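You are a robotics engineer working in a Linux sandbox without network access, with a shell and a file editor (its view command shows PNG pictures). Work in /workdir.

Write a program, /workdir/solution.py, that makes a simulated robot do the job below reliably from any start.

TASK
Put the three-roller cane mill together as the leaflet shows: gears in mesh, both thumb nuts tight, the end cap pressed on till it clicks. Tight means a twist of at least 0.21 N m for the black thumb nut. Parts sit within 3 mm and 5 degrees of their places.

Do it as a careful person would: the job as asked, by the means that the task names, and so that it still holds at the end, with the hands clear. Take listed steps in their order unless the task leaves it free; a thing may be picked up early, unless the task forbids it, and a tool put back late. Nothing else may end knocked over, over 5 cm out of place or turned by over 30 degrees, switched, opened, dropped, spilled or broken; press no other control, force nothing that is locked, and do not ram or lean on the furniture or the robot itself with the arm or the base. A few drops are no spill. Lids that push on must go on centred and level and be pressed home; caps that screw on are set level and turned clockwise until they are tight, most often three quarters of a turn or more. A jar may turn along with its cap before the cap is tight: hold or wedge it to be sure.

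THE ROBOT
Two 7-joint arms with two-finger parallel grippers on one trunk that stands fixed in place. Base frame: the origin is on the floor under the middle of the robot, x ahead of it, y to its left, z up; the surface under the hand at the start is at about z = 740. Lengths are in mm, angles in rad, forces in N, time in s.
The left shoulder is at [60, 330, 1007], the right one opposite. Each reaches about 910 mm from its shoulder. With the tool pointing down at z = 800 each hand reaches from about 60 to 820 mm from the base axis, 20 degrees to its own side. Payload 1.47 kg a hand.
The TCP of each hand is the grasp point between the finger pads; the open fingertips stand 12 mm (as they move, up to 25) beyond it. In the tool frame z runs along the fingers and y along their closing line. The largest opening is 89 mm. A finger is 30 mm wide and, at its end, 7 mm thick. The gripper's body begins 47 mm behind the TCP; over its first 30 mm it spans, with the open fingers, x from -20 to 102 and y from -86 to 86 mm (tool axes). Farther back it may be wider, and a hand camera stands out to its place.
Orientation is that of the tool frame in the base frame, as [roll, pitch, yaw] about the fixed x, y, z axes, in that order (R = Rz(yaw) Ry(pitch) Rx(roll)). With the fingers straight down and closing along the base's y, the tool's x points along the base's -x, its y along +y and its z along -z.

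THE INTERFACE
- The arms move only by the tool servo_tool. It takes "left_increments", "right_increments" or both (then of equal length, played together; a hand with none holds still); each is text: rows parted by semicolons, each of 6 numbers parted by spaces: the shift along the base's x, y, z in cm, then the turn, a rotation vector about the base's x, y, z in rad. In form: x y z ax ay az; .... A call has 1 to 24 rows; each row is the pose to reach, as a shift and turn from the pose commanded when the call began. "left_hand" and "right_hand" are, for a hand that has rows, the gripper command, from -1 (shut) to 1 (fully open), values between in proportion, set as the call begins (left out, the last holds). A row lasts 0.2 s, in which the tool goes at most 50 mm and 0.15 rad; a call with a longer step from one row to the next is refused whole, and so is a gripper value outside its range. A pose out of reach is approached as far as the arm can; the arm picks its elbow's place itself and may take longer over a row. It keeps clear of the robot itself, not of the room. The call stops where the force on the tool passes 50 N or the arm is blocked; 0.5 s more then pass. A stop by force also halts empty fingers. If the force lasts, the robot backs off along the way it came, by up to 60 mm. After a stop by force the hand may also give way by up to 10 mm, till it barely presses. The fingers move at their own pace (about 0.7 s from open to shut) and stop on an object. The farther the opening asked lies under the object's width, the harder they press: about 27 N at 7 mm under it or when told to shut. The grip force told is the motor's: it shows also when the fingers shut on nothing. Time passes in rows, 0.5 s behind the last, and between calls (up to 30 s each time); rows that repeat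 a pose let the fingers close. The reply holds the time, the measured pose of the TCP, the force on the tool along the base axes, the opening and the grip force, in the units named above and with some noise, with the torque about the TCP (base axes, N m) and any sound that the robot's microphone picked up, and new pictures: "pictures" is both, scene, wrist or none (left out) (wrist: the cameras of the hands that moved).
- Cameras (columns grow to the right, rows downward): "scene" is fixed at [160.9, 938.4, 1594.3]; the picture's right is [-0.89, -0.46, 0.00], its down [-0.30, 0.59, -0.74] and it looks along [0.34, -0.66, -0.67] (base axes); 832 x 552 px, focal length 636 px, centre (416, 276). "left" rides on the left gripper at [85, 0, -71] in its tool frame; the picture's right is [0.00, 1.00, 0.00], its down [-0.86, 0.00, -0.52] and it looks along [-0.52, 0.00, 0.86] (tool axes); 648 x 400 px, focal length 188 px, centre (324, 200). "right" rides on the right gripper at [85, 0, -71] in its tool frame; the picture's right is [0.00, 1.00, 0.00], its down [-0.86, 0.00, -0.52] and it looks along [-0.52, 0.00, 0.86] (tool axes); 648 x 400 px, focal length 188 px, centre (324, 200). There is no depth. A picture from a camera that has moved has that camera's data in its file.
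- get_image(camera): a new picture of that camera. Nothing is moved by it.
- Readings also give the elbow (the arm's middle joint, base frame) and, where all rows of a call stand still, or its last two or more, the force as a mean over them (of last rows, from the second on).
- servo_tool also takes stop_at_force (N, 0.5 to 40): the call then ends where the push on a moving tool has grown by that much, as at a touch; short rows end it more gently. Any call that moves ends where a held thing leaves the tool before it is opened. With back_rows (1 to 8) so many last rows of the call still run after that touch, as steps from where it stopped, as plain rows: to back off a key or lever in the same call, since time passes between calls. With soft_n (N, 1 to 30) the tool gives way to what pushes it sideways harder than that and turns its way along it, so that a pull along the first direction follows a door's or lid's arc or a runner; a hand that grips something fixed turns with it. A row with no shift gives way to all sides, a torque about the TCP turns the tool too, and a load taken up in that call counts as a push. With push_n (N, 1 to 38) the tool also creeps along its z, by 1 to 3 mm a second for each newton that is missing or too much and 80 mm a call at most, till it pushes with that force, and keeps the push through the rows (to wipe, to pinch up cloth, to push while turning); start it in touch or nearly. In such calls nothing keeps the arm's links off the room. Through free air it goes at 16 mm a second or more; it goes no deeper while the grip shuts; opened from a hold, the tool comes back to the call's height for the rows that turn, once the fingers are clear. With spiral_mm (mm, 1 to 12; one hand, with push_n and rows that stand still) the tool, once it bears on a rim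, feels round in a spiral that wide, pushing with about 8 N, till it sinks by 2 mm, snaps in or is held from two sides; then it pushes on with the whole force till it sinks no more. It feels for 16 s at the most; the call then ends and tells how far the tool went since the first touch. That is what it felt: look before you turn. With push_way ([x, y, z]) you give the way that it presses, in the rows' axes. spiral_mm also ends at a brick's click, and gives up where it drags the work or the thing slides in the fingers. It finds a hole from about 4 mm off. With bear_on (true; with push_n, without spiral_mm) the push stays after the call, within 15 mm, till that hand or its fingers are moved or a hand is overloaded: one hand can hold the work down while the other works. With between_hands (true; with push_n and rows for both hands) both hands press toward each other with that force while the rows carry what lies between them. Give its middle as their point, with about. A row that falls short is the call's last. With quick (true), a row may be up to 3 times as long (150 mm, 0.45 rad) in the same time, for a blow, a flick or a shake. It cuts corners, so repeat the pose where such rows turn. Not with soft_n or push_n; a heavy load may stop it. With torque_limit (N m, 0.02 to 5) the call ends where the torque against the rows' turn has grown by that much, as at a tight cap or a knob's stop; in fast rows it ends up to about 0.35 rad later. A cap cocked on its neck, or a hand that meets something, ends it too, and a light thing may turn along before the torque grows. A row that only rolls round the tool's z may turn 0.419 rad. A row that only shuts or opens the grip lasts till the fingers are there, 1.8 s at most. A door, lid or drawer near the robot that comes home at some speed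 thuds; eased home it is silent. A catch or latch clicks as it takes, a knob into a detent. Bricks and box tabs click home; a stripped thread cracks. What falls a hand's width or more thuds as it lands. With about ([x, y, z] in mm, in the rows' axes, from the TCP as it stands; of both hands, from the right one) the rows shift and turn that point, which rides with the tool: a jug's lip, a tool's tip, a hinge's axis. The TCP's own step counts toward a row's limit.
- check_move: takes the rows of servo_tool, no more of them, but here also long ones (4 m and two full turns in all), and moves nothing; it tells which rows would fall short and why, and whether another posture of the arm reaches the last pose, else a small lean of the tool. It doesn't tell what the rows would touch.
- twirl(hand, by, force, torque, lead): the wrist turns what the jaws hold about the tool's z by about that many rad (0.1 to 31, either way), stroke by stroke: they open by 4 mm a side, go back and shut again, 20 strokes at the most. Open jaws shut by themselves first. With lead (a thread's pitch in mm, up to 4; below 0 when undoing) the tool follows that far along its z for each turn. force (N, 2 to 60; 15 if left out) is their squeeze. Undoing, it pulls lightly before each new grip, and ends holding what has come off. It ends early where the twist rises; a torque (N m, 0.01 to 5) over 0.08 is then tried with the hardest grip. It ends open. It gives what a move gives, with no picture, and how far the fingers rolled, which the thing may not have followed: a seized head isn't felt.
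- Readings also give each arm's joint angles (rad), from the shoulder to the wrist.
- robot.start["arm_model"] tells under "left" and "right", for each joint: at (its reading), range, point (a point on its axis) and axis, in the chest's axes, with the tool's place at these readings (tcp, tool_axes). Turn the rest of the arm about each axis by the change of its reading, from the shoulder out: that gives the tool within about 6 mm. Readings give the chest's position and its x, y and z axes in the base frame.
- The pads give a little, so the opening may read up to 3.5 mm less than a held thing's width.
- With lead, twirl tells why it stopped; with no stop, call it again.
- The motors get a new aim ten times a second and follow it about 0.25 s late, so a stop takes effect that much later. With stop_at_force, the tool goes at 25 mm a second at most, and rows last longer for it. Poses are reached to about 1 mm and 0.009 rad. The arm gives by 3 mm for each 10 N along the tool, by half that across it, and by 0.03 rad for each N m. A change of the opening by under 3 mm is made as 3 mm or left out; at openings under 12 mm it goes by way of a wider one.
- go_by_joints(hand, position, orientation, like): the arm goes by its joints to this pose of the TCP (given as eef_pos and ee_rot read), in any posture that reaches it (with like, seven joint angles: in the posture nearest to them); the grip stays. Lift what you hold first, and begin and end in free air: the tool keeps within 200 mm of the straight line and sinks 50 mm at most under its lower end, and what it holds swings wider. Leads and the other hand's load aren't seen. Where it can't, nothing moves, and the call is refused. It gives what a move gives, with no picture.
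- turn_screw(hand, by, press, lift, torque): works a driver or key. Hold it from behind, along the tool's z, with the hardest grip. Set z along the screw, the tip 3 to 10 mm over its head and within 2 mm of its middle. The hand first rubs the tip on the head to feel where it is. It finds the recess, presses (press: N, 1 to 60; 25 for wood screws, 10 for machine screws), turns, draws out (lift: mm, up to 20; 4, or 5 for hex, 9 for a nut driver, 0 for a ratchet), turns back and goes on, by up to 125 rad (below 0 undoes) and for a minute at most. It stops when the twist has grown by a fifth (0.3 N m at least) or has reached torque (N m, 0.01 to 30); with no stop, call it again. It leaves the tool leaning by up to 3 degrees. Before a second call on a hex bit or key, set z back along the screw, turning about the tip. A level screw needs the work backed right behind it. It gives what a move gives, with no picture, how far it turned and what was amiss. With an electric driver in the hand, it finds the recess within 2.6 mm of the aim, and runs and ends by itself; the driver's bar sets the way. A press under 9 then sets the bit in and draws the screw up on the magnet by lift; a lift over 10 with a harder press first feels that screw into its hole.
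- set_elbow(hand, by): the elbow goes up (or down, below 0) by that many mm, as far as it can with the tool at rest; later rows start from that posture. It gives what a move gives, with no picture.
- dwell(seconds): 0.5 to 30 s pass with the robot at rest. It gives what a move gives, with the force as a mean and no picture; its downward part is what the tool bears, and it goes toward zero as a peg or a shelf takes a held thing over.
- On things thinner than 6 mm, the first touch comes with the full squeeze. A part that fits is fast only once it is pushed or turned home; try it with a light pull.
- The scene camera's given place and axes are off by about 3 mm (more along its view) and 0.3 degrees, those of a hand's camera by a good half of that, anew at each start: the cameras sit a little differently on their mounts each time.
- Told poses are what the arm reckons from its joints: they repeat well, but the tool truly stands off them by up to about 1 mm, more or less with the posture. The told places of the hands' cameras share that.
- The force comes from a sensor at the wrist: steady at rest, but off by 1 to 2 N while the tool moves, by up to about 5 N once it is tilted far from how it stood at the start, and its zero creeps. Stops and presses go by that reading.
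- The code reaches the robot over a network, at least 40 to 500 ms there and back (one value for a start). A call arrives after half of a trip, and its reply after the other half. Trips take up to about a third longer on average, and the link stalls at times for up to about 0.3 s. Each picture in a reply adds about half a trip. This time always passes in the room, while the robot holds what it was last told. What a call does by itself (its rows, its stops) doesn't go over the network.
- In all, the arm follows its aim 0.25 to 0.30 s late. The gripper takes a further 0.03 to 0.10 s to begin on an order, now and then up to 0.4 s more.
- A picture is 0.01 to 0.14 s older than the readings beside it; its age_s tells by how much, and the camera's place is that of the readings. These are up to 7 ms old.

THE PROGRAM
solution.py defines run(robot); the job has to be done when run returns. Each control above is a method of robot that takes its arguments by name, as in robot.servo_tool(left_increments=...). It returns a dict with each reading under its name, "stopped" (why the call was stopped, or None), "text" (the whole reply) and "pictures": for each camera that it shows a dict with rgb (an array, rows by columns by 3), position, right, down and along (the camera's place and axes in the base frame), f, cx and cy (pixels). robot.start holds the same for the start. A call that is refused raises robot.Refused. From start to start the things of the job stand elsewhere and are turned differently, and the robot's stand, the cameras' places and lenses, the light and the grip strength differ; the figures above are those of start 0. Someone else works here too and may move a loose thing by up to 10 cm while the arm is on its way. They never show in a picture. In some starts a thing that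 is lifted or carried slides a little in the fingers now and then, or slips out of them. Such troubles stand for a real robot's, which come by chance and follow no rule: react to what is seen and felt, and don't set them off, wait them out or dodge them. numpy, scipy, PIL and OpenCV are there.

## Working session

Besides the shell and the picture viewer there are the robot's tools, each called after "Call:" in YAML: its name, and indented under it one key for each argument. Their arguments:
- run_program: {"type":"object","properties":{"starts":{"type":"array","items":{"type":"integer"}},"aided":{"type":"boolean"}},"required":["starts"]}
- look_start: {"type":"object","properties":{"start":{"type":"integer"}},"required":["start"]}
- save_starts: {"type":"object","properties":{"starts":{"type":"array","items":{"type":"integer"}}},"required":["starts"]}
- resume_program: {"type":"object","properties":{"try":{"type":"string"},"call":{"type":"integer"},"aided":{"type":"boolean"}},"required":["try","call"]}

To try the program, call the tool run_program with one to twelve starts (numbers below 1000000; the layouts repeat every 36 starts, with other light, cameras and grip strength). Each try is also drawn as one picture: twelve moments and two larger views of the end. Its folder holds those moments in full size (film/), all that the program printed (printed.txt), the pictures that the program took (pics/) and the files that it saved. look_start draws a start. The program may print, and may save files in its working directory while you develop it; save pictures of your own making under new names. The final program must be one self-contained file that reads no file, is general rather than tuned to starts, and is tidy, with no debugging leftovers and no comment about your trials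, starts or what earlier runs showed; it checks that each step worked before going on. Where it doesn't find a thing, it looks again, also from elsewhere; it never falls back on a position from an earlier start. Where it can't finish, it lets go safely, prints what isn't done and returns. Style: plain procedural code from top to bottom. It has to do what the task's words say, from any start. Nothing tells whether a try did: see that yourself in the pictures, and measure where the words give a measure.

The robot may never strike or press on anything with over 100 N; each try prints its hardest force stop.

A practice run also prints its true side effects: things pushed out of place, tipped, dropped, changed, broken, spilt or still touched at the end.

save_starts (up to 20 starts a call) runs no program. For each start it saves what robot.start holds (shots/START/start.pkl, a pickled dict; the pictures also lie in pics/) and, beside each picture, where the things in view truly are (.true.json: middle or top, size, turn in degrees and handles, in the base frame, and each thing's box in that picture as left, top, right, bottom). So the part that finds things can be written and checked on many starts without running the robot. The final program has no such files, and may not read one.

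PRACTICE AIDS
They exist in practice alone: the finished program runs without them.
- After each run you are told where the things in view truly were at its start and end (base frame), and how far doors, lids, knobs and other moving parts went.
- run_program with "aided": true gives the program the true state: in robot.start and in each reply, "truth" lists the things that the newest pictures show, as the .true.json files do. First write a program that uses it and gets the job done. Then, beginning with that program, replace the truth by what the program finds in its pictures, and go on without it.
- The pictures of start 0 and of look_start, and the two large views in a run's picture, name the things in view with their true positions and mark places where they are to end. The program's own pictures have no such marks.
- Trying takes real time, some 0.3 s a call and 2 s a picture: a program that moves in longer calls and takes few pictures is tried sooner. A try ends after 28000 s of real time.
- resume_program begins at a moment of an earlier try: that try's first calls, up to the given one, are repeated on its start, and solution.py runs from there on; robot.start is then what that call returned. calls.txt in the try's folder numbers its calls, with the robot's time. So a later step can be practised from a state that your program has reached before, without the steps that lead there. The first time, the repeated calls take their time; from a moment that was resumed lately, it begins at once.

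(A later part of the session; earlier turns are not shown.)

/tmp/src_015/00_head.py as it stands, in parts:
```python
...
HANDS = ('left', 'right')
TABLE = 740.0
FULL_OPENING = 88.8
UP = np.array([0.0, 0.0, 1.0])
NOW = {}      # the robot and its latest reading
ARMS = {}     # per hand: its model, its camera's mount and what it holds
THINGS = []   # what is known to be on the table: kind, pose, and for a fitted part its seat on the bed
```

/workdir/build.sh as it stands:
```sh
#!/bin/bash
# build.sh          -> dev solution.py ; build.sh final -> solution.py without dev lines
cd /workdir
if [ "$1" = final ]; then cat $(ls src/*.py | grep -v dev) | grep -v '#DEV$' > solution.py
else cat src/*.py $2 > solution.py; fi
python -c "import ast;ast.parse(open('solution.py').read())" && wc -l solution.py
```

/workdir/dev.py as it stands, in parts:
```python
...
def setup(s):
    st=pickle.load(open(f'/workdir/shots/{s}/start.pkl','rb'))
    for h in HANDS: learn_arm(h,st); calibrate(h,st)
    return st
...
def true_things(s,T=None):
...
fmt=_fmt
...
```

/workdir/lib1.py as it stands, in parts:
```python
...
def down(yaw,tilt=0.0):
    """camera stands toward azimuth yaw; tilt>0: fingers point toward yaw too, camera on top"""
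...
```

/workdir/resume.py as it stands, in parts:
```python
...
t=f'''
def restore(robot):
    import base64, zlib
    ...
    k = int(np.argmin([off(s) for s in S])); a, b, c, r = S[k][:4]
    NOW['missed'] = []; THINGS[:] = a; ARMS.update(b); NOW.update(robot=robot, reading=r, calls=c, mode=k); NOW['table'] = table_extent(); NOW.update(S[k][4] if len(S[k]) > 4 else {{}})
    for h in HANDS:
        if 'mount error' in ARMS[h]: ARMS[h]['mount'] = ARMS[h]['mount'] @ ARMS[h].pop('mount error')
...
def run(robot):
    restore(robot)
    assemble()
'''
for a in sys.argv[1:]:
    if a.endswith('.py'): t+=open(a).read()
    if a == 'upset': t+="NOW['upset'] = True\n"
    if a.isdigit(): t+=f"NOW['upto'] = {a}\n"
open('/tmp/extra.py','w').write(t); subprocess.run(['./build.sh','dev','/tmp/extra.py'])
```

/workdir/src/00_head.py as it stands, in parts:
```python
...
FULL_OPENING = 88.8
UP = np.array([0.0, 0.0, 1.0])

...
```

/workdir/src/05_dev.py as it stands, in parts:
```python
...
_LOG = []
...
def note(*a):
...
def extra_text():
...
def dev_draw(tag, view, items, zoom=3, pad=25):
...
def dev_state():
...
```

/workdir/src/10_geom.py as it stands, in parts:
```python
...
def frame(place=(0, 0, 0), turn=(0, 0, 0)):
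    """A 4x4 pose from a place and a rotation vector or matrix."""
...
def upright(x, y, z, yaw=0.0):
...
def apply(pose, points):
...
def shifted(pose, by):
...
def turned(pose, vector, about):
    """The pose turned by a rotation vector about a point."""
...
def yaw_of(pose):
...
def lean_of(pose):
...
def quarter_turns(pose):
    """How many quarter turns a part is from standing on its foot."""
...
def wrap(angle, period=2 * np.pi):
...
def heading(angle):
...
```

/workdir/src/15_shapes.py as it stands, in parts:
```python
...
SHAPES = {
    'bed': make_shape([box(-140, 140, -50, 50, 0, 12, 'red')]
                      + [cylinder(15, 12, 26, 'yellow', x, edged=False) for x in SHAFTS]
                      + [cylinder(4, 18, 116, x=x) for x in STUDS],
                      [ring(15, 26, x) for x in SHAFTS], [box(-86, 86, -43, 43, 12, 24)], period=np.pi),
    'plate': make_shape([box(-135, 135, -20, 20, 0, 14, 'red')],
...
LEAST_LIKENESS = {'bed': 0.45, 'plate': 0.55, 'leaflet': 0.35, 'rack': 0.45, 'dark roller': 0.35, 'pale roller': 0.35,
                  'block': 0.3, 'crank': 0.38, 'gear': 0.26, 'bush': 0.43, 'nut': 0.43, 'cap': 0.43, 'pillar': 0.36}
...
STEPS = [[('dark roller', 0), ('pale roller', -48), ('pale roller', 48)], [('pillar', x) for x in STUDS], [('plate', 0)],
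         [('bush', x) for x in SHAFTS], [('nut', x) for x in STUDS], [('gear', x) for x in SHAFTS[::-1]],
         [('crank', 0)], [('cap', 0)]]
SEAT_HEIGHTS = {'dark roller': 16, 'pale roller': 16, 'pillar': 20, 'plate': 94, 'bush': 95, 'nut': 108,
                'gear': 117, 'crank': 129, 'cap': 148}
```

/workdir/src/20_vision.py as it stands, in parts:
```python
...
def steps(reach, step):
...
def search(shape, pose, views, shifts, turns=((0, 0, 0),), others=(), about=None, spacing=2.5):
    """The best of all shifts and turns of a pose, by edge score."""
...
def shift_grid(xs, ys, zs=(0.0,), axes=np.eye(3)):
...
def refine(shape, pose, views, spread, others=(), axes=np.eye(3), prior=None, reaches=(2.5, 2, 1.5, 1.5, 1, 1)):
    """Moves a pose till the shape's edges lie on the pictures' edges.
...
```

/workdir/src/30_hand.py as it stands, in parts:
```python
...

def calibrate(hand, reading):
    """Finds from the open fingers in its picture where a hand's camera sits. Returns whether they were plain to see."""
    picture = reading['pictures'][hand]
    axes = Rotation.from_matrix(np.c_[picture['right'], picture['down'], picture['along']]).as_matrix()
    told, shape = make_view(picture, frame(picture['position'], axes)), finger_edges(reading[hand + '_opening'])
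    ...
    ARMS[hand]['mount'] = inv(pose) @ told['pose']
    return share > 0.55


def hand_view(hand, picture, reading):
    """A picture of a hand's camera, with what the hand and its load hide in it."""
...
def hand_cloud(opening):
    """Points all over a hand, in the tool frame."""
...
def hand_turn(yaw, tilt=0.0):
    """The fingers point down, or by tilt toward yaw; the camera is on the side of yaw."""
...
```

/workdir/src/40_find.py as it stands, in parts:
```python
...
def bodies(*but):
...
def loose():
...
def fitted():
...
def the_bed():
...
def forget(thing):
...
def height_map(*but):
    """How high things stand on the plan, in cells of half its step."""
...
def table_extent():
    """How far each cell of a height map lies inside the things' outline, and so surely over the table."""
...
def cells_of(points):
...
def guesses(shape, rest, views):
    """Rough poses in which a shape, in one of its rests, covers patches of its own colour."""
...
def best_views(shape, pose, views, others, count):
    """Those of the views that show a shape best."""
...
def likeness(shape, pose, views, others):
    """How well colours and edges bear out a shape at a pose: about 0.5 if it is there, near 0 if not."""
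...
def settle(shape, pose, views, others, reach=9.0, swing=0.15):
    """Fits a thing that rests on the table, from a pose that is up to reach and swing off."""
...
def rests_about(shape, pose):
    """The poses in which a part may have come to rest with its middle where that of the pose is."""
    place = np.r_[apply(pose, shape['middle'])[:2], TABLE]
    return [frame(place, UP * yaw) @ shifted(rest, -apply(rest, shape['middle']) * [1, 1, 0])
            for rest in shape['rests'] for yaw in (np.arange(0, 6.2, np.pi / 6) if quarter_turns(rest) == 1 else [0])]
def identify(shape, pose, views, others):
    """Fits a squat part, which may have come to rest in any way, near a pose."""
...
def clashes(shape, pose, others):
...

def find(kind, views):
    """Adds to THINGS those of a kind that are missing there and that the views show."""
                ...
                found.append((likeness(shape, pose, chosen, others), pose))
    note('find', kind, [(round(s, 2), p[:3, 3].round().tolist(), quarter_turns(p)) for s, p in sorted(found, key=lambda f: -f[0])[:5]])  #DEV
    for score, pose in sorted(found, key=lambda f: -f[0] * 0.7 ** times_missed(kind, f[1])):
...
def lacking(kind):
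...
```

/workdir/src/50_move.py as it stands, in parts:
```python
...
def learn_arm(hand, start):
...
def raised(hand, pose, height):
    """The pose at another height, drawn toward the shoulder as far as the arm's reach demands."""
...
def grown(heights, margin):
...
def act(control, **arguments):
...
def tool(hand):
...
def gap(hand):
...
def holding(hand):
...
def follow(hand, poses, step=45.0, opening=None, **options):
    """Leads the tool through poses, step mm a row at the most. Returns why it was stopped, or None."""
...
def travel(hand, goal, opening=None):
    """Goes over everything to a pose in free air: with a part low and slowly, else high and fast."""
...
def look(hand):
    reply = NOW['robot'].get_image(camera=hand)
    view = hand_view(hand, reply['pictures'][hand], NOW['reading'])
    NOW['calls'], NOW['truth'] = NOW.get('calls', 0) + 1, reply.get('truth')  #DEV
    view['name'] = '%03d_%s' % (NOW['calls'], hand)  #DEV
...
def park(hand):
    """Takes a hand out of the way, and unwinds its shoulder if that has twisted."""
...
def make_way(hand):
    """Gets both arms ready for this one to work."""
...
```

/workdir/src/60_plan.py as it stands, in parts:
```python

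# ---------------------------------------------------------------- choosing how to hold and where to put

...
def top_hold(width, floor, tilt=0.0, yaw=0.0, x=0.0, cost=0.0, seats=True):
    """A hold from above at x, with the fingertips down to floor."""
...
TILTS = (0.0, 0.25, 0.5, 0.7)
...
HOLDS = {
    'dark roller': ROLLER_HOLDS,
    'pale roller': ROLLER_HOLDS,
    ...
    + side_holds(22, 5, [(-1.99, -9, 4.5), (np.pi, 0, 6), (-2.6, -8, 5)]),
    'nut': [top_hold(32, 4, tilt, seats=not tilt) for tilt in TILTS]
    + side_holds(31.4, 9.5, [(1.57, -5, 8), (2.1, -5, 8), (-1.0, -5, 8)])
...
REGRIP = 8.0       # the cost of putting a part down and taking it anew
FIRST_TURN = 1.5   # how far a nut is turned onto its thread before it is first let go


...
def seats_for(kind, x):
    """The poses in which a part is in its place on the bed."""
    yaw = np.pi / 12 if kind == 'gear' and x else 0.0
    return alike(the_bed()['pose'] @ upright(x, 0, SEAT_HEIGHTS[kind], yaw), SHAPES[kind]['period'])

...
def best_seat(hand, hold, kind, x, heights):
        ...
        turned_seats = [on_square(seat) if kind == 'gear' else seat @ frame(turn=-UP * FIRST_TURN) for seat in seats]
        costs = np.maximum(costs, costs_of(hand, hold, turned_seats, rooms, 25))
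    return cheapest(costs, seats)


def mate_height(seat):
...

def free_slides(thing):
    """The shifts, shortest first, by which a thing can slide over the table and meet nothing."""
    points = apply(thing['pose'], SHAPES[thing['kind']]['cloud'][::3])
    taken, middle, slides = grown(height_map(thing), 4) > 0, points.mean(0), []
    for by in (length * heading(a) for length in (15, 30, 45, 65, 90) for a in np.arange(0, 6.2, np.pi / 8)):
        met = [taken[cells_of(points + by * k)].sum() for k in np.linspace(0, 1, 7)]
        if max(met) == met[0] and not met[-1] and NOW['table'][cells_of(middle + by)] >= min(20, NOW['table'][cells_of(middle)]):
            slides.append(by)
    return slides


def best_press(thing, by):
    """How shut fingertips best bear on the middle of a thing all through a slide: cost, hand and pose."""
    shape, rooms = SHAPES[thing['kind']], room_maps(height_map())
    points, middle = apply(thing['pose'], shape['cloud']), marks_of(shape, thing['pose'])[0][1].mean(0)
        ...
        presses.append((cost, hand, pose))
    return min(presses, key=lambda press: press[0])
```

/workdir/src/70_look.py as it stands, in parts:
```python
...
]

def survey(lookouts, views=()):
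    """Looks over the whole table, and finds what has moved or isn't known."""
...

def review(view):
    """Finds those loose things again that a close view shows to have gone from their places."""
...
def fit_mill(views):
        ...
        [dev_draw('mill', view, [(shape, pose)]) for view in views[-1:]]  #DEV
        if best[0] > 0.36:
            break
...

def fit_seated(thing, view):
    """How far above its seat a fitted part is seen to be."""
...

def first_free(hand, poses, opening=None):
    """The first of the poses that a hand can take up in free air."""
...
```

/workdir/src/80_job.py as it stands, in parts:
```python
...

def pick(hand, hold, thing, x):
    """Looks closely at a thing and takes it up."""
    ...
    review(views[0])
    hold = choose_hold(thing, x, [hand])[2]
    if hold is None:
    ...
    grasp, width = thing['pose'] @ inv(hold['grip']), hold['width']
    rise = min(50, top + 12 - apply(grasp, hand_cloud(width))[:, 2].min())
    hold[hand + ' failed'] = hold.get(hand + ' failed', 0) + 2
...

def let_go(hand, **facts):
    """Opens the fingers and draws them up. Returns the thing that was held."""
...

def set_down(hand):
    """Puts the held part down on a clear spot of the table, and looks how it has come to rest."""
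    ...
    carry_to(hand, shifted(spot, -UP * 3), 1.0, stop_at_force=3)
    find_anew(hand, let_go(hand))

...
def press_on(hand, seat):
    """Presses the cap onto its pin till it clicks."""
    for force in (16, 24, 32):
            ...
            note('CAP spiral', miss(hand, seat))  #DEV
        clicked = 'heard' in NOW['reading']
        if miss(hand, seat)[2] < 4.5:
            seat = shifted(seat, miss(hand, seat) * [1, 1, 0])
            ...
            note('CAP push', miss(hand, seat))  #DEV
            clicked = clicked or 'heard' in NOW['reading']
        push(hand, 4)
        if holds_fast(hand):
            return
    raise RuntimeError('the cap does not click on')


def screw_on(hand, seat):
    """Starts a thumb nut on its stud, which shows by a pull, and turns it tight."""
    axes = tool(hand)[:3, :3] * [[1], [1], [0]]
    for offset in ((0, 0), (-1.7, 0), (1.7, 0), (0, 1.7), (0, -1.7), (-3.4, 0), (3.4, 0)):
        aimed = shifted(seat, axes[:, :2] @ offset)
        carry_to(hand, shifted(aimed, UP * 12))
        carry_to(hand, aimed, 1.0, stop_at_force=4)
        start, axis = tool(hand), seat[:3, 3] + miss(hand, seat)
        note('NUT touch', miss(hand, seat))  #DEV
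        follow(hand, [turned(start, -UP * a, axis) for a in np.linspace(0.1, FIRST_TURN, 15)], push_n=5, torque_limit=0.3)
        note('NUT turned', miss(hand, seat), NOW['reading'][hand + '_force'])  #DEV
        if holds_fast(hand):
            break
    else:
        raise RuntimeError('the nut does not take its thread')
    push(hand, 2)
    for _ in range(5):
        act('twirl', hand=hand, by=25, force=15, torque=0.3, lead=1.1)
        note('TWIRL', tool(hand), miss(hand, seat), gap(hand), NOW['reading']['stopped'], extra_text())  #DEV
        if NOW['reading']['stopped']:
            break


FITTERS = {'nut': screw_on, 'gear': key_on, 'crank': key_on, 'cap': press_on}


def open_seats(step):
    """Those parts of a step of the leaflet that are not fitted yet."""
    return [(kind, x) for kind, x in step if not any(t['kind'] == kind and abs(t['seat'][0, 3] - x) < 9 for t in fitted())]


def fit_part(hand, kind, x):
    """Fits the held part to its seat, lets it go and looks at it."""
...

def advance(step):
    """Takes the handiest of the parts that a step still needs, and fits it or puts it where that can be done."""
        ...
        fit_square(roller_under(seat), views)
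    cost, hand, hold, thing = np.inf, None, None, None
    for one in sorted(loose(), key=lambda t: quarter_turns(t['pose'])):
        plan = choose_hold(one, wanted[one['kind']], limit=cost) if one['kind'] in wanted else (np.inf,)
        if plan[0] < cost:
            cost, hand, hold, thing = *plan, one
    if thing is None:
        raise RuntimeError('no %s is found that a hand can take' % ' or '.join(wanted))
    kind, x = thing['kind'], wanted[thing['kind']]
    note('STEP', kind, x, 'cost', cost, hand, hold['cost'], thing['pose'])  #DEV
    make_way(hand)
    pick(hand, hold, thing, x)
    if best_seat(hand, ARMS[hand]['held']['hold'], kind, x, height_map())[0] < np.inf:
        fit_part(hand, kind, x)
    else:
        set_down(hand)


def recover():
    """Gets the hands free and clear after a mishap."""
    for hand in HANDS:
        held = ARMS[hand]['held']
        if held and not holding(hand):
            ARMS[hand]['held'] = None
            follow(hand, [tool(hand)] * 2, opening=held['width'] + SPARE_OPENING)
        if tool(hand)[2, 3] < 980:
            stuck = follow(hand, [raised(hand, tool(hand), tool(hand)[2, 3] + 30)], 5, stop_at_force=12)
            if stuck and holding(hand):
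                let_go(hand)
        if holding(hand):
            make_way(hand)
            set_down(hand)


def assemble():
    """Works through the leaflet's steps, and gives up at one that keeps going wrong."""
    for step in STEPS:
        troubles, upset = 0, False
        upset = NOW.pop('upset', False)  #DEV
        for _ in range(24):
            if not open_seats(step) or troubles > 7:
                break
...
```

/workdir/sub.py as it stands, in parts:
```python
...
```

View /workdir/v/m.png

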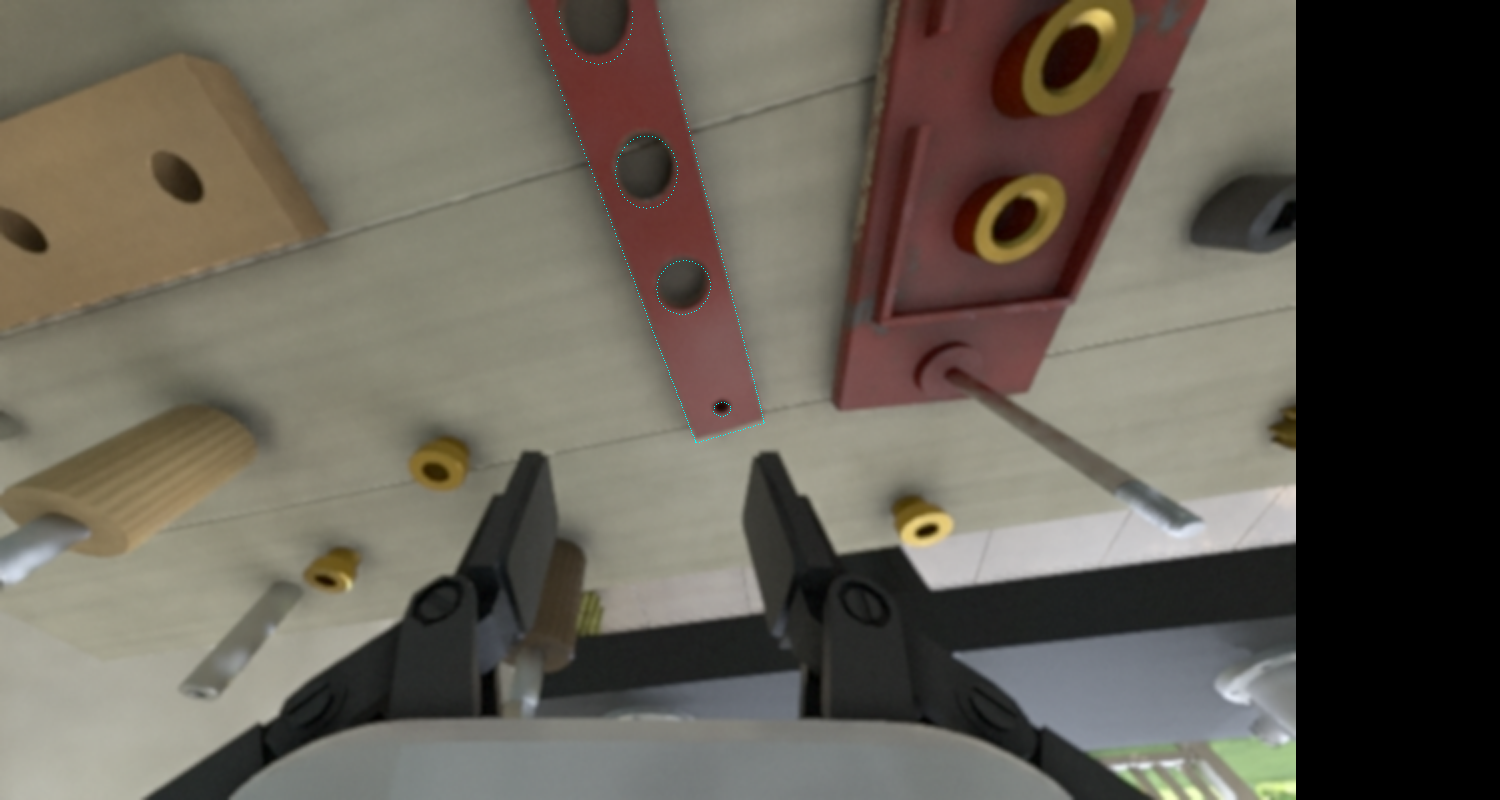

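```bash
cd /workdir; grep -hE 'TWIRL|NUT|PULL' runs/017_start4/log.txt | sed 's/, /,/g' | cut -c1-420; grep -hE 'SEATED' runs/017_start[469]/log.txt | sed 's/, /,/g' | cut -c13-120 | sort | awk '{print}' | head -70; cat > /tmp/a.py <<'E'
from dev import *
print(sorted(round(np.degrees(t['yaw'])) for s in range(36) for t in true_things(s) if t['kind']=='bed'))
E
./py /tmp/a.py
```

```text
 480.4 #224 NUT touch [0.31,-0.6,5.22]
 484.0 #225 NUT turned [2.8,1.31,4.52] [1.5,2.1,5.9]
 486.0 #226 PULL [-0.1,0.0,0.0] [5.4,1.0,-2.4]
 551.3 #228 TWIRL <591.4 312.6 878.5|179.6 -0.1 164.1> [2.2,-0.42,1.52] 47.30 None fingers rolled: 17.628 | strokes: 7
 612.2 #229 TWIRL <591.8 312.4 875.8|179.8 0.2 163.8> [2.74,-0.75,-1.18] 47.30 None fingers rolled: 15.708 | strokes: 6
 636.8 #230 TWIRL <591.6 312.7 874.5|-180.0 0.4 -125.8> [2.75,-0.7,-2.48] 47.30 the twist at the wrist rose to the torque asked for fingers rolled: 2.321 | strokes: 3
 678.2 #251 NUT touch [-0.24,0.04,5.29]
 681.8 #252 NUT turned [0.13,2.59,4.79] [-0.5,2.2,4.7]
 684.5 #253 PULL [0.0,0.0,0.0] [2.5,3.5,-0.2]
 749.6 #255 TWIRL <594.8 76.0 879.3|179.5 0.1 -130.8> [1.78,2.14,1.97] 47.60 None fingers rolled: 17.279 | strokes: 7
 810.9 #256 TWIRL <595.3 76.1 875.3|179.8 0.5 -131.4> [2.53,2.29,-2.02] 48.10 None fingers rolled: 15.708 | strokes: 6
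 844.2 #257 TWIRL <594.5 75.4 874.6|-179.2 -0.4 30.4> [-0.08,0.94,-2.73] 47.30 the twist at the wrist rose to the torque asked for fingers rolled: 3.194 | strokes: 4
1211.3 #441 PULL [-1.6,0.1,0.5] [1.1,-0.2,-1.4]
EATED dark roller [-0.06,-0.3,1.23] -0.00 share 0.65 edges [0.54] colour 0.57
EATED dark roller [0.04,-0.19,1.06] -0.00 share 0.42 edges [0.45] colour 0.42
EATED pale roller [-0.01,-0.33,3.1] 0.00 share 0.65 edges [0.64] colour 0.35
EATED pale roller [0.08,-0.24,1.88] -0.00 share 0.63 edges [0.58] colour 0.45
EATED pale roller [0.21,-0.22,1.05] -0.00 share 0.49 edges [0.54] colour 0.46
EATED pale roller [0.22,-0.18,1.17] -0.00 share 0.49 edges [0.52] colour 0.47
EATED pale roller [0.24,-0.27,1.28] -0.00 share 0.67 edges [0.64] colour 0.43
EATED pale roller [0.42,-0.26,0.9] -0.00 share 0.67 edges [0.62] colour 0.44
SEATED bush [-0.11,-0.19,1.75] -0.00 share 0.72 edges [0.69] colour 0.97
SEATED bush [0.01,-0.15,2.32] -0.00 share 0.62 edges [0.61] colour 0.99
SEATED bush [0.02,-0.04,1.71] 0.00 share 0.49 edges [0.54] colour 0.99
SEATED bush [0.04,-0.01,1.63] 0.00 share 0.49 edges [0.59] colour 0.99
SEATED bush [0.05,-0.13,1.16] 0.00 share 0.59 edges [0.59] colour 0.99
SEATED bush [0.07,-0.17,1.05] -0.00 share 0.58 edges [0.58] colour 1.00
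SEATED bush [0.31,0.03,0.48] 0.00 share 0.52 edges [0.61] colour 1.00
SEATED bush [0.33,-0.05,1.51] 0.00 share 0.63 edges [0.73] colour 0.97
SEATED bush [0.36,-0.01,1.38] 0.00 share 0.73 edges [0.75] colour 0.98
SEATED cap [-0.34,-0.05,0.63] 0.00 share 0.67 edges [0.55] colour 1.00
SEATED cap [0.02,0.19,1.17] -0.00 share 0.66 edges [0.5] colour 1.00
SEATED cap [0.1,0.31,2.95] 0.00 share 0.49 edges [0.51] colour 1.00
SEATED crank [-0.38,-0.04,3.97] -0.19 share 0.53 edges [0.47] colour 0.54
SEATED crank [-0.94,0.11,3.88] 0.63 share 0.31 edges [0.38] colour 0.51
SEATED crank [0.02,-0.07,4.55] -0.11 share 0.17 edges [0.32] colour 0.45
SEATED dark roller [0.42,0.16,0.48] 0.00 share 0.55 edges [0.48] colour 0.44
SEATED gear [-0.41,-0.13,3.38] 1.40 share 0.68 edges [0.48] colour 0.99
SEATED gear [0.01,0.06,1.73] 0.01 share 0.68 edges [0.44] colour 1.00
SEATED gear [0.02,-0.01,-1.3] 0.09 share 0.29 edges [0.22] colour 0.95
SEATED gear [0.12,0.09,1.4] 0.89 share 0.62 edges [0.42] colour 1.00
SEATED gear [0.2,-0.0,2.4] 0.02 share 0.61 edges [0.39] colour 1.00
SEATED gear [0.3,-0.04,2.09] -0.23 share 0.68 edges [0.42] colour 1.00
SEATED gear [0.31,0.07,0.2] -0.06 share 0.41 edges [0.38] colour 1.00
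SEATED gear [0.5,0.03,1.36] 0.33 share 0.64 edges [0.4] colour 1.00
SEATED gear [0.5,0.09,1.08] 0.31 share 0.58 edges [0.46] colour 1.00
SEATED nut [-0.05,-0.3,0.12] -0.00 share 0.64 edges [0.57] colour 0.49
SEATED nut [-0.14,-0.07,0.78] -0.00 share 0.65 edges [0.58] colour 0.54
SEATED nut [-0.17,0.11,1.14] 0.00 share 0.60 edges [0.56] colour 0.71
SEATED nut [0.01,-0.35,-0.35] -0.00 share 0.63 edges [0.61] colour 0.60
SEATED nut [0.02,0.03,3.54] -0.00 share 0.25 edges [0.39] colour 0.81
SEATED nut [0.37,-0.03,-0.66] 0.00 share 0.48 edges [0.5] colour 0.94
SEATED pillar [-0.0,0.04,0.98] 0.00 share 0.68 edges [0.53] colour 0.76
SEATED pillar [-0.1,-0.01,2.07] 0.00 share 0.52 edges [0.56] colour 0.52
SEATED pillar [0.06,-0.02,0.5] 0.00 share 0.65 edges [0.62] colour 0.62
SEATED pillar [0.07,-0.01,-0.28] -0.00 share 0.57 edges [0.49] colour 0.81
SEATED pillar [0.15,0.09,0.18] 0.00 share 0.60 edges [0.42] colour 0.43
SEATED pillar [0.17,-0.02,1.46] -0.00 share 0.77 edges [0.69] colour 0.37
SEATED plate [-0.33,-0.3,-0.55] -0.17 share 0.83 edges [0.66] colour 1.00
SEATED plate [0.03,-0.28,-0.97] 0.10 share 0.74 edges [0.63] colour 1.00
SEATED plate [0.14,-0.31,-0.2] -0.09 share 0.73 edges [0.61] colour 1.00
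[-107, -96, -96, -94, -92, -92, -92, -92, -92, -91, -91, -90, -90, -90, -90, -90, -90, -90, -90, -89, -89, -89, -89, -87, -86, -86, -85, -84, -82, -80, -78, -7, 5, 91, 133, 165]
```

```bash
cd /workdir; cp -r src /tmp/src_bak1; cat > /tmp/e.py <<'E'
from sub import *
# ---- hand
sub('30', '''def calibrate(hand, reading):''', '''def calibrate(hand, picture, reading):''')
sub('30', '''    picture = reading['pictures'][hand]
''', '')
sub('30', '''    return share > 0.55
''', '''    note('calibrate', hand, share, ARMS[hand]['mount'])  #DEV
    return share > 0.55
''')
# ---- find
sub('40', '''    place = np.r_[apply(pose, shape['middle'])[:2], TABLE]
''', '''    place = np.r_[apply(pose, shape['middle'])[:2], TABLE]
''')
between('40', 'def find(kind, views):', "    note('find'", '''def find(kind, views, hints=()):
    """Adds to THINGS those of a kind that are missing there and that the views show; hints are likely poses."""
    shape, others, found = SHAPES[kind], bodies(), []
    for pose in [*hints, *(pose for rest in shape['rests'][:1 if shape['squat'] else None] for pose in guesses(shape, rest, views))]:
        chosen = best_views(shape, pose, views, others, 3)
        if chosen and not clashes(shape, pose, others):
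            pose = settle(shape, pose, chosen, others)
            if shape['squat'] and 0.2 < likeness(shape, pose, chosen, others) < LEAST_LIKENESS[kind] + 0.1:
                pose = identify(shape, pose, chosen, others)
            found.append((likeness(shape, pose, chosen, others), pose))
''')
# ---- plan
sub('60', "'nut': [top_hold(32, 4, tilt, seats=not tilt) for tilt in TILTS]", "'nut': [top_hold(32, 4, tilt, cost=12 * tilt) for tilt in TILTS]")
sub('60', '''    yaw = np.pi / 12 if kind == 'gear' and x else 0.0
    return alike(the_bed()['pose'] @ upright(x, 0, SEAT_HEIGHTS[kind], yaw), SHAPES[kind]['period'])''',
'''    yaw = np.pi / 12 if kind == 'gear' and x else 0.0
    return alike(the_bed()['pose'] @ upright(x, 0, SEAT_HEIGHTS[kind], yaw), min(SHAPES[kind]['period'], np.pi))''')
sub('60', '''        costs = np.maximum(costs, costs_of(hand, hold, turned_seats, rooms, 25))
''', '''        costs = np.maximum(costs, costs_of(hand, hold, turned_seats, rooms, 25))
    if kind == 'crank':
        costs += [6 * (seat[:3, 0] @ CRANK_WAY < 0) for seat in seats]
''')
sub('60', '''FIRST_TURN = 1.5   # how far a nut is turned onto its thread before it is first let go
''', '''STROKE = 1.5       # how far a nut is turned in one grip
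CRANK_WAY = heading(-0.9)  # the bed's ends are alike; the crank is put over the one to the right, as in the leaflet
''')
between('60', 'def free_slides(thing):', 'def best_press', '''def free_slides(thing):
    """The shifts by which a thing can slide over the table and meet nothing; one that rolls goes along its axis only."""
    points = apply(thing['pose'], SHAPES[thing['kind']]['cloud'][::3])
    taken, middle, slides = grown(height_map(thing), 4) > 0, points.mean(0), []
    rolls = quarter_turns(thing['pose']) == 1 and not SHAPES[thing['kind']]['period']
    angles = np.arctan2(*thing['pose'][1::-1, 2]) + np.array([0, np.pi]) if rolls else np.arange(0, 6.2, np.pi / 8)
    for by in (length * heading(angle) for length in (15, 30, 45, 65, 90) for angle in angles):
        met = [taken[cells_of(points + by * k)].sum() for k in np.linspace(0, 1, 7)]
        if max(met) == met[0] and not met[-1] and NOW['table'][cells_of(middle + by)] >= min(20, NOW['table'][cells_of(middle)]):
            slides.append(by)
    return slides


''')
between('60', "    return min(presses, key=lambda press: press[0])", None, '''    return min(presses, key=lambda press: press[0])


def best_slide(thing):
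    """The shift that best gets a thing to where it can be taken, or else toward the builder's easy reach; or None."""
    rooms, best = room_maps(height_map(thing)), (np.inf, None)
    for by in free_slides(thing):
        moved = dict(thing, pose=shifted(thing['pose'], by))
        cost = 40 + abs(norm((moved['pose'][:3, 3] - ARMS[builder()]['shoulder'])[:2]) - 500) / 10
        for hold in HOLDS[thing['kind']]:
            if landings(hold, thing['kind']) and hold['cost'] < min(cost, best[0]):
                cost = min(cost, *(hold['cost'] + 4 * (hand != builder()) + best_pick(hand, hold, moved, rooms)[0] for hand in HANDS))
        if cost + norm(by) / 30 < best[0]:
            best = min(best, (cost + norm(by) / 30 + best_press(thing, by)[0], by), key=lambda b: b[0])
    return best[1]
''')
import glob
for f in glob.glob('/workdir/src/[68]0*'):
    s=open(f).read().replace('FIRST_TURN','STROKE'); open(f,'w').write(s)
# ---- look
between('70', 'def survey(lookouts', 'def review', '''def take_stock(views):
    """Fits the known things to the views anew, and finds those that have moved or aren't known."""
    for thing in THINGS[:]:
        shape, others = SHAPES[thing['kind']], bodies(thing)
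        chosen = best_views(shape, thing['pose'], views, others, 3)
        if thing['kind'] == 'bed':
            fit_mill(chosen)
        elif 'seat' not in thing and chosen:
            thing['pose'] = settle(shape, thing['pose'], chosen, others)
            note('resurvey', thing['kind'], likeness(shape, thing['pose'], chosen, others))  #DEV
            if likeness(shape, thing['pose'], chosen, others) < 0.7 * LEAST_LIKENESS[thing['kind']]:
                forget(thing)
    for kind in SHAPES:
        if lacking(kind):
            find(kind, views)
    for crank in loose():
        if crank['kind'] == 'crank' and lacking('block') and lean_of(crank['pose']) < 0.06:
            # A crank that lies level rests on the block, and hides it.
            THINGS.append(dict(kind='block', pose=upright(*apply(crank['pose'], [108, 0, 0])[:2], TABLE, yaw_of(crank['pose']))))


def survey(views):
    """Looks over the whole table, and again from nearer while anything is missing; each survey from other places."""
    aside = 30 * min(NOW['surveys'], 1) * heading(2.4 * NOW['surveys'])
    NOW['surveys'] += 1
    for lookouts in LOOKOUTS:
        for hand, x, y, z, yaw in lookouts:
            make_way(hand)
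            poses = [raised(hand, frame(aside + (x, y, z), hand_turn(yaw, 0.25)), z + up) for up in range(0, 150, 20)]
            travel(hand, first_free(hand, poses, FULL_OPENING), FULL_OPENING)
            views.append(look(hand))
        take_stock(views)
        note('SURVEY lacks', [kind for kind in SHAPES if lacking(kind)])  #DEV
        if not any(lacking(kind) for kind in SHAPES if kind != 'block'):
            break
    for kind in ('bed', 'leaflet'):
        if lacking(kind):
            raise RuntimeError('the %s is not found' % kind)
    NOW.setdefault('table', table_extent())


''')
sub('70', 'if best[0] > 0.36:', 'if best[0] > 0.47:')
between('70', 'def fit_seated', 'def first_free', '''def is_seated(thing, view):
    """Whether a fitted part is seen down in its seat."""
    shape, others = SHAPES[thing['kind']], bodies(thing)
    pose, _ = search(shape, thing['pose'], [view], shift_grid([0], [0], np.arange(-2, 16, 0.5)), others=others)
    pose, _ = refine(shape, pose, [view], [0.2, 0.2, 2, 0, 0, 0.03 * (shape['period'] > 0)], others, reaches=(1.5, 1, 1))
    note('SEATED', thing['kind'], (pose - thing['pose'])[:3, 3], np.degrees(wrap(yaw_of(pose) - yaw_of(thing['pose']))), 'like', likeness(shape, pose, [view], others))  #DEV
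    dev_draw('seated', view, [(shape, pose)])  #DEV
    return (pose - thing['pose'])[2, 3] < 8 and likeness(shape, pose, [view], others) > 0.2


''')
# ---- job
between('80', 'def pick(hand', "    hold = choose_hold(thing, x, [hand])[2]", '''def inspect(hand, thing, place, turn=None, opening=None):
    """Looks at a loose thing from above a place on it, and at its neighbours. Returns the view."""
    top = apply(thing['pose'], SHAPES[thing['kind']]['cloud'])[:, 2].max()
    view = look_from_above(hand, np.r_[place[:2], top], 140, turn, opening)
    locate(thing, [view], 9, 0.15)
    review(view)
    return view


def pick(hand, hold, thing, x):
    """Looks closely at a thing and takes it up."""
    shape = SHAPES[thing['kind']]
    grasp = best_pick(hand, hold, thing, room_maps(height_map(thing)))[1] @ inv(hold['grip'])
    place = grasp[:3, 3] if thing['kind'] == 'crank' else apply(thing['pose'], shape['middle'])
    turn = hand_turn(yaw_of(grasp), np.clip(np.arcsin(grasp[2, 0]), 0, 0.7))
    views = [inspect(hand, thing, place, turn, hold['width'] + SPARE_OPENING)]
''')
sub('80', "rise = min(50, top + 12 - apply(grasp, hand_cloud(width))[:, 2].min())", "rise = min(50, apply(thing['pose'], shape['cloud'])[:, 2].max() + 12 - apply(grasp, hand_cloud(width))[:, 2].min())")
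between('80', 'def let_go', 'def set_down', '''def hand_over(hand, **facts):
    """Counts the held part among the things on the table again. Returns it."""
    held, ARMS[hand]['held'] = ARMS[hand]['held'], None
    THINGS.append(dict(kind=held['kind'], pose=tool(hand) @ held['grip'], **facts))
    return THINGS[-1]


def withdraw(hand, width):
    """Opens the fingers from a width and draws them up."""
    follow(hand, [tool(hand)] * 2, opening=width + SPARE_OPENING)
    follow(hand, [raised(hand, tool(hand), tool(hand)[2, 3] + 50)], 20)


''')
between('80', "    find_anew(hand, let_go(hand))", '# ------', '''    thing = hand_over(hand)
    withdraw(hand, held['width'])
    view = look_from_above(hand, apply(spot, SHAPES[held['kind']]['middle']), 180, None, 60)
    forget(thing)
    find(held['kind'], [view], [spot])
    if lacking(held['kind']):
        raise RuntimeError('the %s is not where it was left' % held['kind'])


def slide_out(thing):
    """Slides a thing that no hand can take over the table, under shut fingertips."""
    by = best_slide(thing)
    if by is None:
        raise RuntimeError('the %s can be neither taken nor slid' % thing['kind'])
    _, hand, pose = best_press(thing, by)
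    note('SLIDE', thing['kind'], thing['pose'], by, hand)  #DEV
    make_way(hand)
    travel(hand, shifted(pose, UP * 25), 0)
    locate(thing, [look(hand)], 3, 0.05)
    if not follow(hand, [shifted(pose, -UP * 10)], 3, stop_at_force=3):
        raise RuntimeError('the fingers missed the %s' % thing['kind'])
    stopped = follow(hand, [tool(hand)] * 10 + [shifted(tool(hand), by)], 8, push_n=10, push_way=[0, 0, -1])
    follow(hand, [raised(hand, tool(hand), tool(hand)[2, 3] + 30)], 10)
    if stopped:
        raise RuntimeError('the %s does not slide' % thing['kind'])
    thing['pose'] = shifted(thing['pose'], by)


''')
sub('80', '''        clicked = 'heard' in NOW['reading']
''', '')
sub('80', '''            clicked = clicked or 'heard' in NOW['reading']
''', '')
sub('80', '"""Presses the cap onto its pin till it clicks."""', '"""Presses the cap onto its pin till it has clicked on, which shows by a pull."""')
sub('80', '"""Starts a thumb nut on its stud, which shows by a pull, and turns it tight."""', '"""Starts a thumb nut on its stud, which shows by a pull."""')
between('80', "        if holds_fast(hand):\n            break\n    else:", 'FITTERS =', '''        if holds_fast(hand):
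            push(hand, 2)
            return
    raise RuntimeError('the nut does not take its thread')


def twirl_tight(hand):
    """Turns a started nut with the wrist till the twist has risen. Returns whether it did."""
    for _ in range(6):
        stopped = act('twirl', hand=hand, by=25, force=15, torque=TIGHT, lead=1.1)['stopped']
        note('TWIRL', tool(hand), gap(hand), stopped, extra_text())  #DEV
        if stopped and 'torque asked' in stopped:
            return True
    return False


def wind_tight(hand, nut, width):
    """The same for a hand that leans: it swings about the stud till the twist has stopped two strokes in a row."""
    axis, stops = nut['pose'][:3, 3], 0
    start = turned(tool(hand), UP * STROKE, axis)
    for stroke in range(1, 45):
        sunk = shifted(start, -UP * min(5, 0.25 * stroke))
        arc = [turned(sunk, -UP * angle, axis) for angle in np.linspace(0, STROKE, 14)]
        follow(hand, [tool(hand)] * 2, opening=width + 10)
        follow(hand, arc[::-1])
        follow(hand, arc[:1] * 3, opening=width - 9)
        stops = stops + 1 if follow(hand, arc[1:], torque_limit=TIGHT + 0.05) else 0
        note('WIND', stroke, stops, NOW['reading'][hand + '_torque'], NOW['reading'][hand + '_force'])  #DEV
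        if stops == 2:
            return True
    return False


''')
between('80', 'def fit_part', 'def advance', '''def next_step():
    return next((step for step in STEPS if open_seats(step)), None)


def fit_part(hand, kind, x):
    """Fits the held part to its seat, lets it go and looks at it."""
    seat, width = aim(hand, kind, x), ARMS[hand]['held']['width']
    FITTERS.get(kind, feel_in)(hand, seat)
    thing = hand_over(hand, seat=inv(the_bed()['pose']) @ seat)
    if kind == 'nut' and not (twirl_tight(hand) if lean_of(tool(hand)) > 3 else wind_tight(hand, thing, width)):
        NOW['faults'].append('a thumb nut does not get tight')
    if kind == 'gear':
        roller_under(seat)['seat'][:3, :3] = thing['seat'][:3, :3]
    move_mill(the_bed()['pose'])
    withdraw(hand, width)
    if not is_seated(thing, look(hand)) and not is_seated(thing, look_from_above(hand, seat[:3, 3], 150)):
        forget(thing)
        raise RuntimeError('the %s is not seen in its seat' % kind)


''')
between('80', "    cost, hand, hold, thing = np.inf", None, '''    cost, hand, hold, thing = np.inf, None, None, None
    spares = sorted((one for one in loose() if one['kind'] in wanted), key=lambda one: quarter_turns(one['pose']))
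    if not spares:
        raise RuntimeError('no %s is found' % ' or '.join(wanted))
    for one in spares:
        plan = choose_hold(one, wanted[one['kind']], limit=cost)
        if plan[0] < cost:
            cost, hand, hold, thing = *plan, one
    if thing is None:
        return make_reachable(spares[0], wanted[spares[0]['kind']])
    kind, x = thing['kind'], wanted[thing['kind']]
    note('STEP', kind, x, 'cost', cost, hand, hold['cost'], thing['pose'])  #DEV
    make_way(hand)
    pick(hand, hold, thing, x)
    if best_seat(hand, ARMS[hand]['held']['hold'], kind, x, height_map())[0] < np.inf:
        fit_part(hand, kind, x)
    else:
        set_down(hand)


def make_reachable(thing, x):
    """Looks closely at a thing that seems to offer no hold, and slides it out if that is so."""
    middle = apply(thing['pose'], SHAPES[thing['kind']]['middle'])
    hand = min(HANDS, key=lambda one: abs(norm((ARMS[one]['shoulder'] - middle)[:2]) - 450))
    make_way(hand)
    inspect(hand, thing, middle, None, 60)
    if choose_hold(thing, x)[0] == np.inf:
        slide_out(thing)


def recover():
    """Gets the hands free and clear; a part that is still held is put down."""
    for hand in HANDS:
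        held = ARMS[hand]['held']
        if not holding(hand) and (held or NOW['reading'][hand + '_gripper_force'] > 5):
            ARMS[hand]['held'] = None
            follow(hand, [tool(hand)] * 2, opening=gap(hand) + 20)
        if tool(hand)[2, 3] < 980:
            stuck = follow(hand, [raised(hand, tool(hand), tool(hand)[2, 3] + 30)], 5, stop_at_force=12)
            if stuck and holding(hand):
                hand_over(hand)
                withdraw(hand, held['width'])
        if holding(hand):
            make_way(hand)
            set_down(hand)


def assemble(views):
    """Works through the leaflet's steps. After a mishap it looks everything over; it gives up when it gets no further."""
    tries, lost = 0, True
    lost = NOW.pop('upset', True)  #DEV
    while next_step() and tries < PATIENCE and not NOW['faults']:
        NOW['upset'] = lost; dev_state(); del NOW['upset']  #DEV
        if len(fitted()) >= NOW.get('upto', 99): return  #DEV
        done = len(fitted())
        try:
            if lost:
                recover()
                survey(views)
                lost = False
            advance(next_step())
        except (RuntimeError, NOW['robot'].Refused) as trouble:
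            note('TROUBLE', trouble)  #DEV
            print('Trying again:', trouble)
            lost = True
        tries, views = 0 if len(fitted()) > done else tries + 1, []
    dev_state()  #DEV


def finish():
    """Takes the hands clear, and tells what is left undone."""
    for _ in range(3):
        try:
            recover()
            for hand in HANDS:
                park(hand)
            break
        except (RuntimeError, NOW['robot'].Refused) as trouble:
            note('TROUBLE', trouble)  #DEV
            print('While taking the hands clear:', trouble)
    undone = NOW['faults'] + ['a %s is not fitted' % kind for step in STEPS for kind, _ in open_seats(step)]
    note('END', undone)  #DEV
    print('Not done: %s.' % '; '.join(undone) if undone else 'The mill is together.')


def run(robot):
    NOW.update(robot=robot, reading=robot.start, missed=[], faults=[], surveys=0)
    for hand in HANDS:
        learn_arm(hand, robot.start)
        calibrate(hand, robot.start['pictures'][hand], robot.start)
    assemble([hand_view(hand, robot.start['pictures'][hand], robot.start) for hand in HANDS])
    finish()
''')
sub('00', "UP = np.array", "TIGHT = 0.3   # N m, to which the thumb nuts are turned\nPATIENCE = 16  # how many tries in a row may leave no further part fitted\nUP = np.array")
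E
./py /tmp/e.py; sed -i "s/calibrate(h,st)/calibrate(h,st['pictures'][h],st)/" dev.py
python - <<'E'
s=open('/workdir/resume.py').read()
s=s.replace("    assemble()\n","    assemble([])\n    finish()\n").replace("    NOW['missed'] = []\n    for t in fitted()","    NOW['missed'] = []; NOW.setdefault('faults', []); NOW.setdefault('surveys', 1); NOW['upset'] = NOW.get('upset', False) or FORCE_UPSET\n    for t in fitted()")
s=s.replace("def restore(robot):","FORCE_UPSET = {'upset' in sys.argv}\ndef restore(robot):").replace("""    if a == 'upset': t+="NOW['upset'] = True\\n"\n""","")
open('/workdir/resume.py','w').write(s)
E
cat resume.py | tail -22; ls shots | wc -l; cat > /tmp/a.py <<'E'
from dev import *
import os
R=[]
for s in sorted(map(int,os.listdir('shots'))):
    setup(s); R+=[(float(l.split()[4]),s,l.split()[3]) for l in _LOG[-2:]] if False else []
import dev
for s in sorted(map(int,os.listdir('shots'))):
    setup(s); R+=[(float(l.split()[4]),s,l.split()[3]) for l in dev._LOG[-2:]]
print(sorted(R)[:12],len(R))
E
sed -i '4,5d' /tmp/a.py; ./py /tmp/a.py
```

```text
def restore(robot):
    import base64, zlib
    S = [_pickle.loads(zlib.decompress(base64.b64decode(b))) for b in {B!r}]
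    eye = {{h: np.array(robot.start['pictures'][h]['position']) for h in robot.start.get('pictures', {{}}) if h in HANDS}}
    def off(s):
        if 'left_eef_pos' in robot.start: return sum(norm(np.array(s[3][h + '_eef_pos']) - robot.start[h + '_eef_pos']) for h in HANDS)
        return sum(norm((tool_pose(s[3], h) @ s[1][h]['mount'])[:3, 3] - eye[h]) for h in eye)
    k = int(np.argmin([off(s) for s in S])); a, b, c, r = S[k][:4]
    NOW['missed'] = []; THINGS[:] = a; ARMS.update(b); NOW.update(robot=robot, reading=r, calls=c, mode=k); NOW['table'] = table_extent(); NOW.update(S[k][4] if len(S[k]) > 4 else {{}})
    for h in HANDS:
        if 'mount error' in ARMS[h]: ARMS[h]['mount'] = ARMS[h]['mount'] @ ARMS[h].pop('mount error')
    NOW['missed'] = []; NOW.setdefault('faults', []); NOW.setdefault('surveys', 1); NOW['upset'] = NOW.get('upset', False) or FORCE_UPSET
    for t in fitted(): t['seat'][2, 3] = SEAT_HEIGHTS[t['kind']]
def run(robot):
    restore(robot)
    assemble([])
    finish()
'''
for a in sys.argv[1:]:
    if a.endswith('.py'): t+=open(a).read()
    if a.isdigit(): t+=f"NOW['upto'] = {a}\n"
open('/tmp/extra.py','w').write(t); subprocess.run(['./build.sh','dev','/tmp/extra.py'])
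36
[(0.84, 13, 'left'), (0.84, 29, 'right'), (0.87, 17, 'left'), (0.87, 20, 'left'), (0.87, 34, 'left'), (0.88, 1, 'left'), (0.88, 9, 'right'), (0.88, 16, 'left'), (0.88, 17, 'right'), (0.88, 33, 'right'), (0.89, 14, 'left'), (0.89, 34, 'right')] 72
```

```bash
cd /workdir; cat > /tmp/e.py <<'E'
from sub import *
sub('30', '''    return share > 0.55
''', '''    ARMS[hand]['calibrated'] = share > 0.55
''')
sub('30', '''Finds from the open fingers in its picture where a hand's camera sits. Returns whether they were plain to see.''', '''Finds from the open fingers in its picture where a hand's camera sits, and notes whether they were plain to see.''')
sub('50', '''    view = hand_view(hand, reply['pictures'][hand], NOW['reading'])
''', '''    if not ARMS[hand]['calibrated'] and gap(hand) > FULL_OPENING - 3:
        calibrate(hand, reply['pictures'][hand], NOW['reading'])
    view = hand_view(hand, reply['pictures'][hand], NOW['reading'])
''')
s=open('/workdir/resume.py').read()
s=s.replace("    for h in HANDS:\n        if 'mount","    for h in HANDS:\n        ARMS[h]['calibrated'] = True\n        if 'mount")
open('/workdir/resume.py','w').write(s)
s=open('/workdir/tplan.py').read()
s=s.replace("""            if thing is None:
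""","""            c=[t for t in loose() if t['kind'] in wanted]
            if thing is None and c and _<3:
                t0=time.time(); by=best_slide(c[0]); out.append('SLIDE %s %s %.0fs'%(c[0]['kind'],fmt(by),time.time()-t0))
                if by is not None: c[0]['pose']=shifted(c[0]['pose'],by); continue
            if thing is None:
""")
open('/workdir/tplan.py','w').write(s)
E
./py /tmp/e.py; (./py tplan.py 11 26 20 & ./py tplan.py 1 14; wait)
```

```text
1 <617.0 52.0 74 -7 l far 735 unseen [] (nut r 9) nut l 5 crank l 11 10s
11 <507.0 126.0 7 -90 l far 551 unseen [] (pale roller l 15) SLIDE plate [-17.22, 41.57, 0.0] 4s nut r 6 15s
14 <698.0 256.0 7 -175 l far 758 unseen ['block'] (pale roller l 14) (nut l 8) nut l 10 (gear r 9) crank l 10 12s
26 <609.0 273.0 7 -78 l far 599 unseen [] (dark roller l 14) SLIDE plate [-27.72, 11.48, 0.0] 5s (gear r 12) (crank r 11) (cap l 11) 17s
20 <547.0 204.0 7 -86 l far 552 unseen [] SLIDE dark roller [30.0, -0.0, 0.0] 1s (dark roller l 15) (bush l 10) (gear r 9) 10s
```

```bash
cd /workdir; ./build.sh
```

```text
1842 solution.py
```

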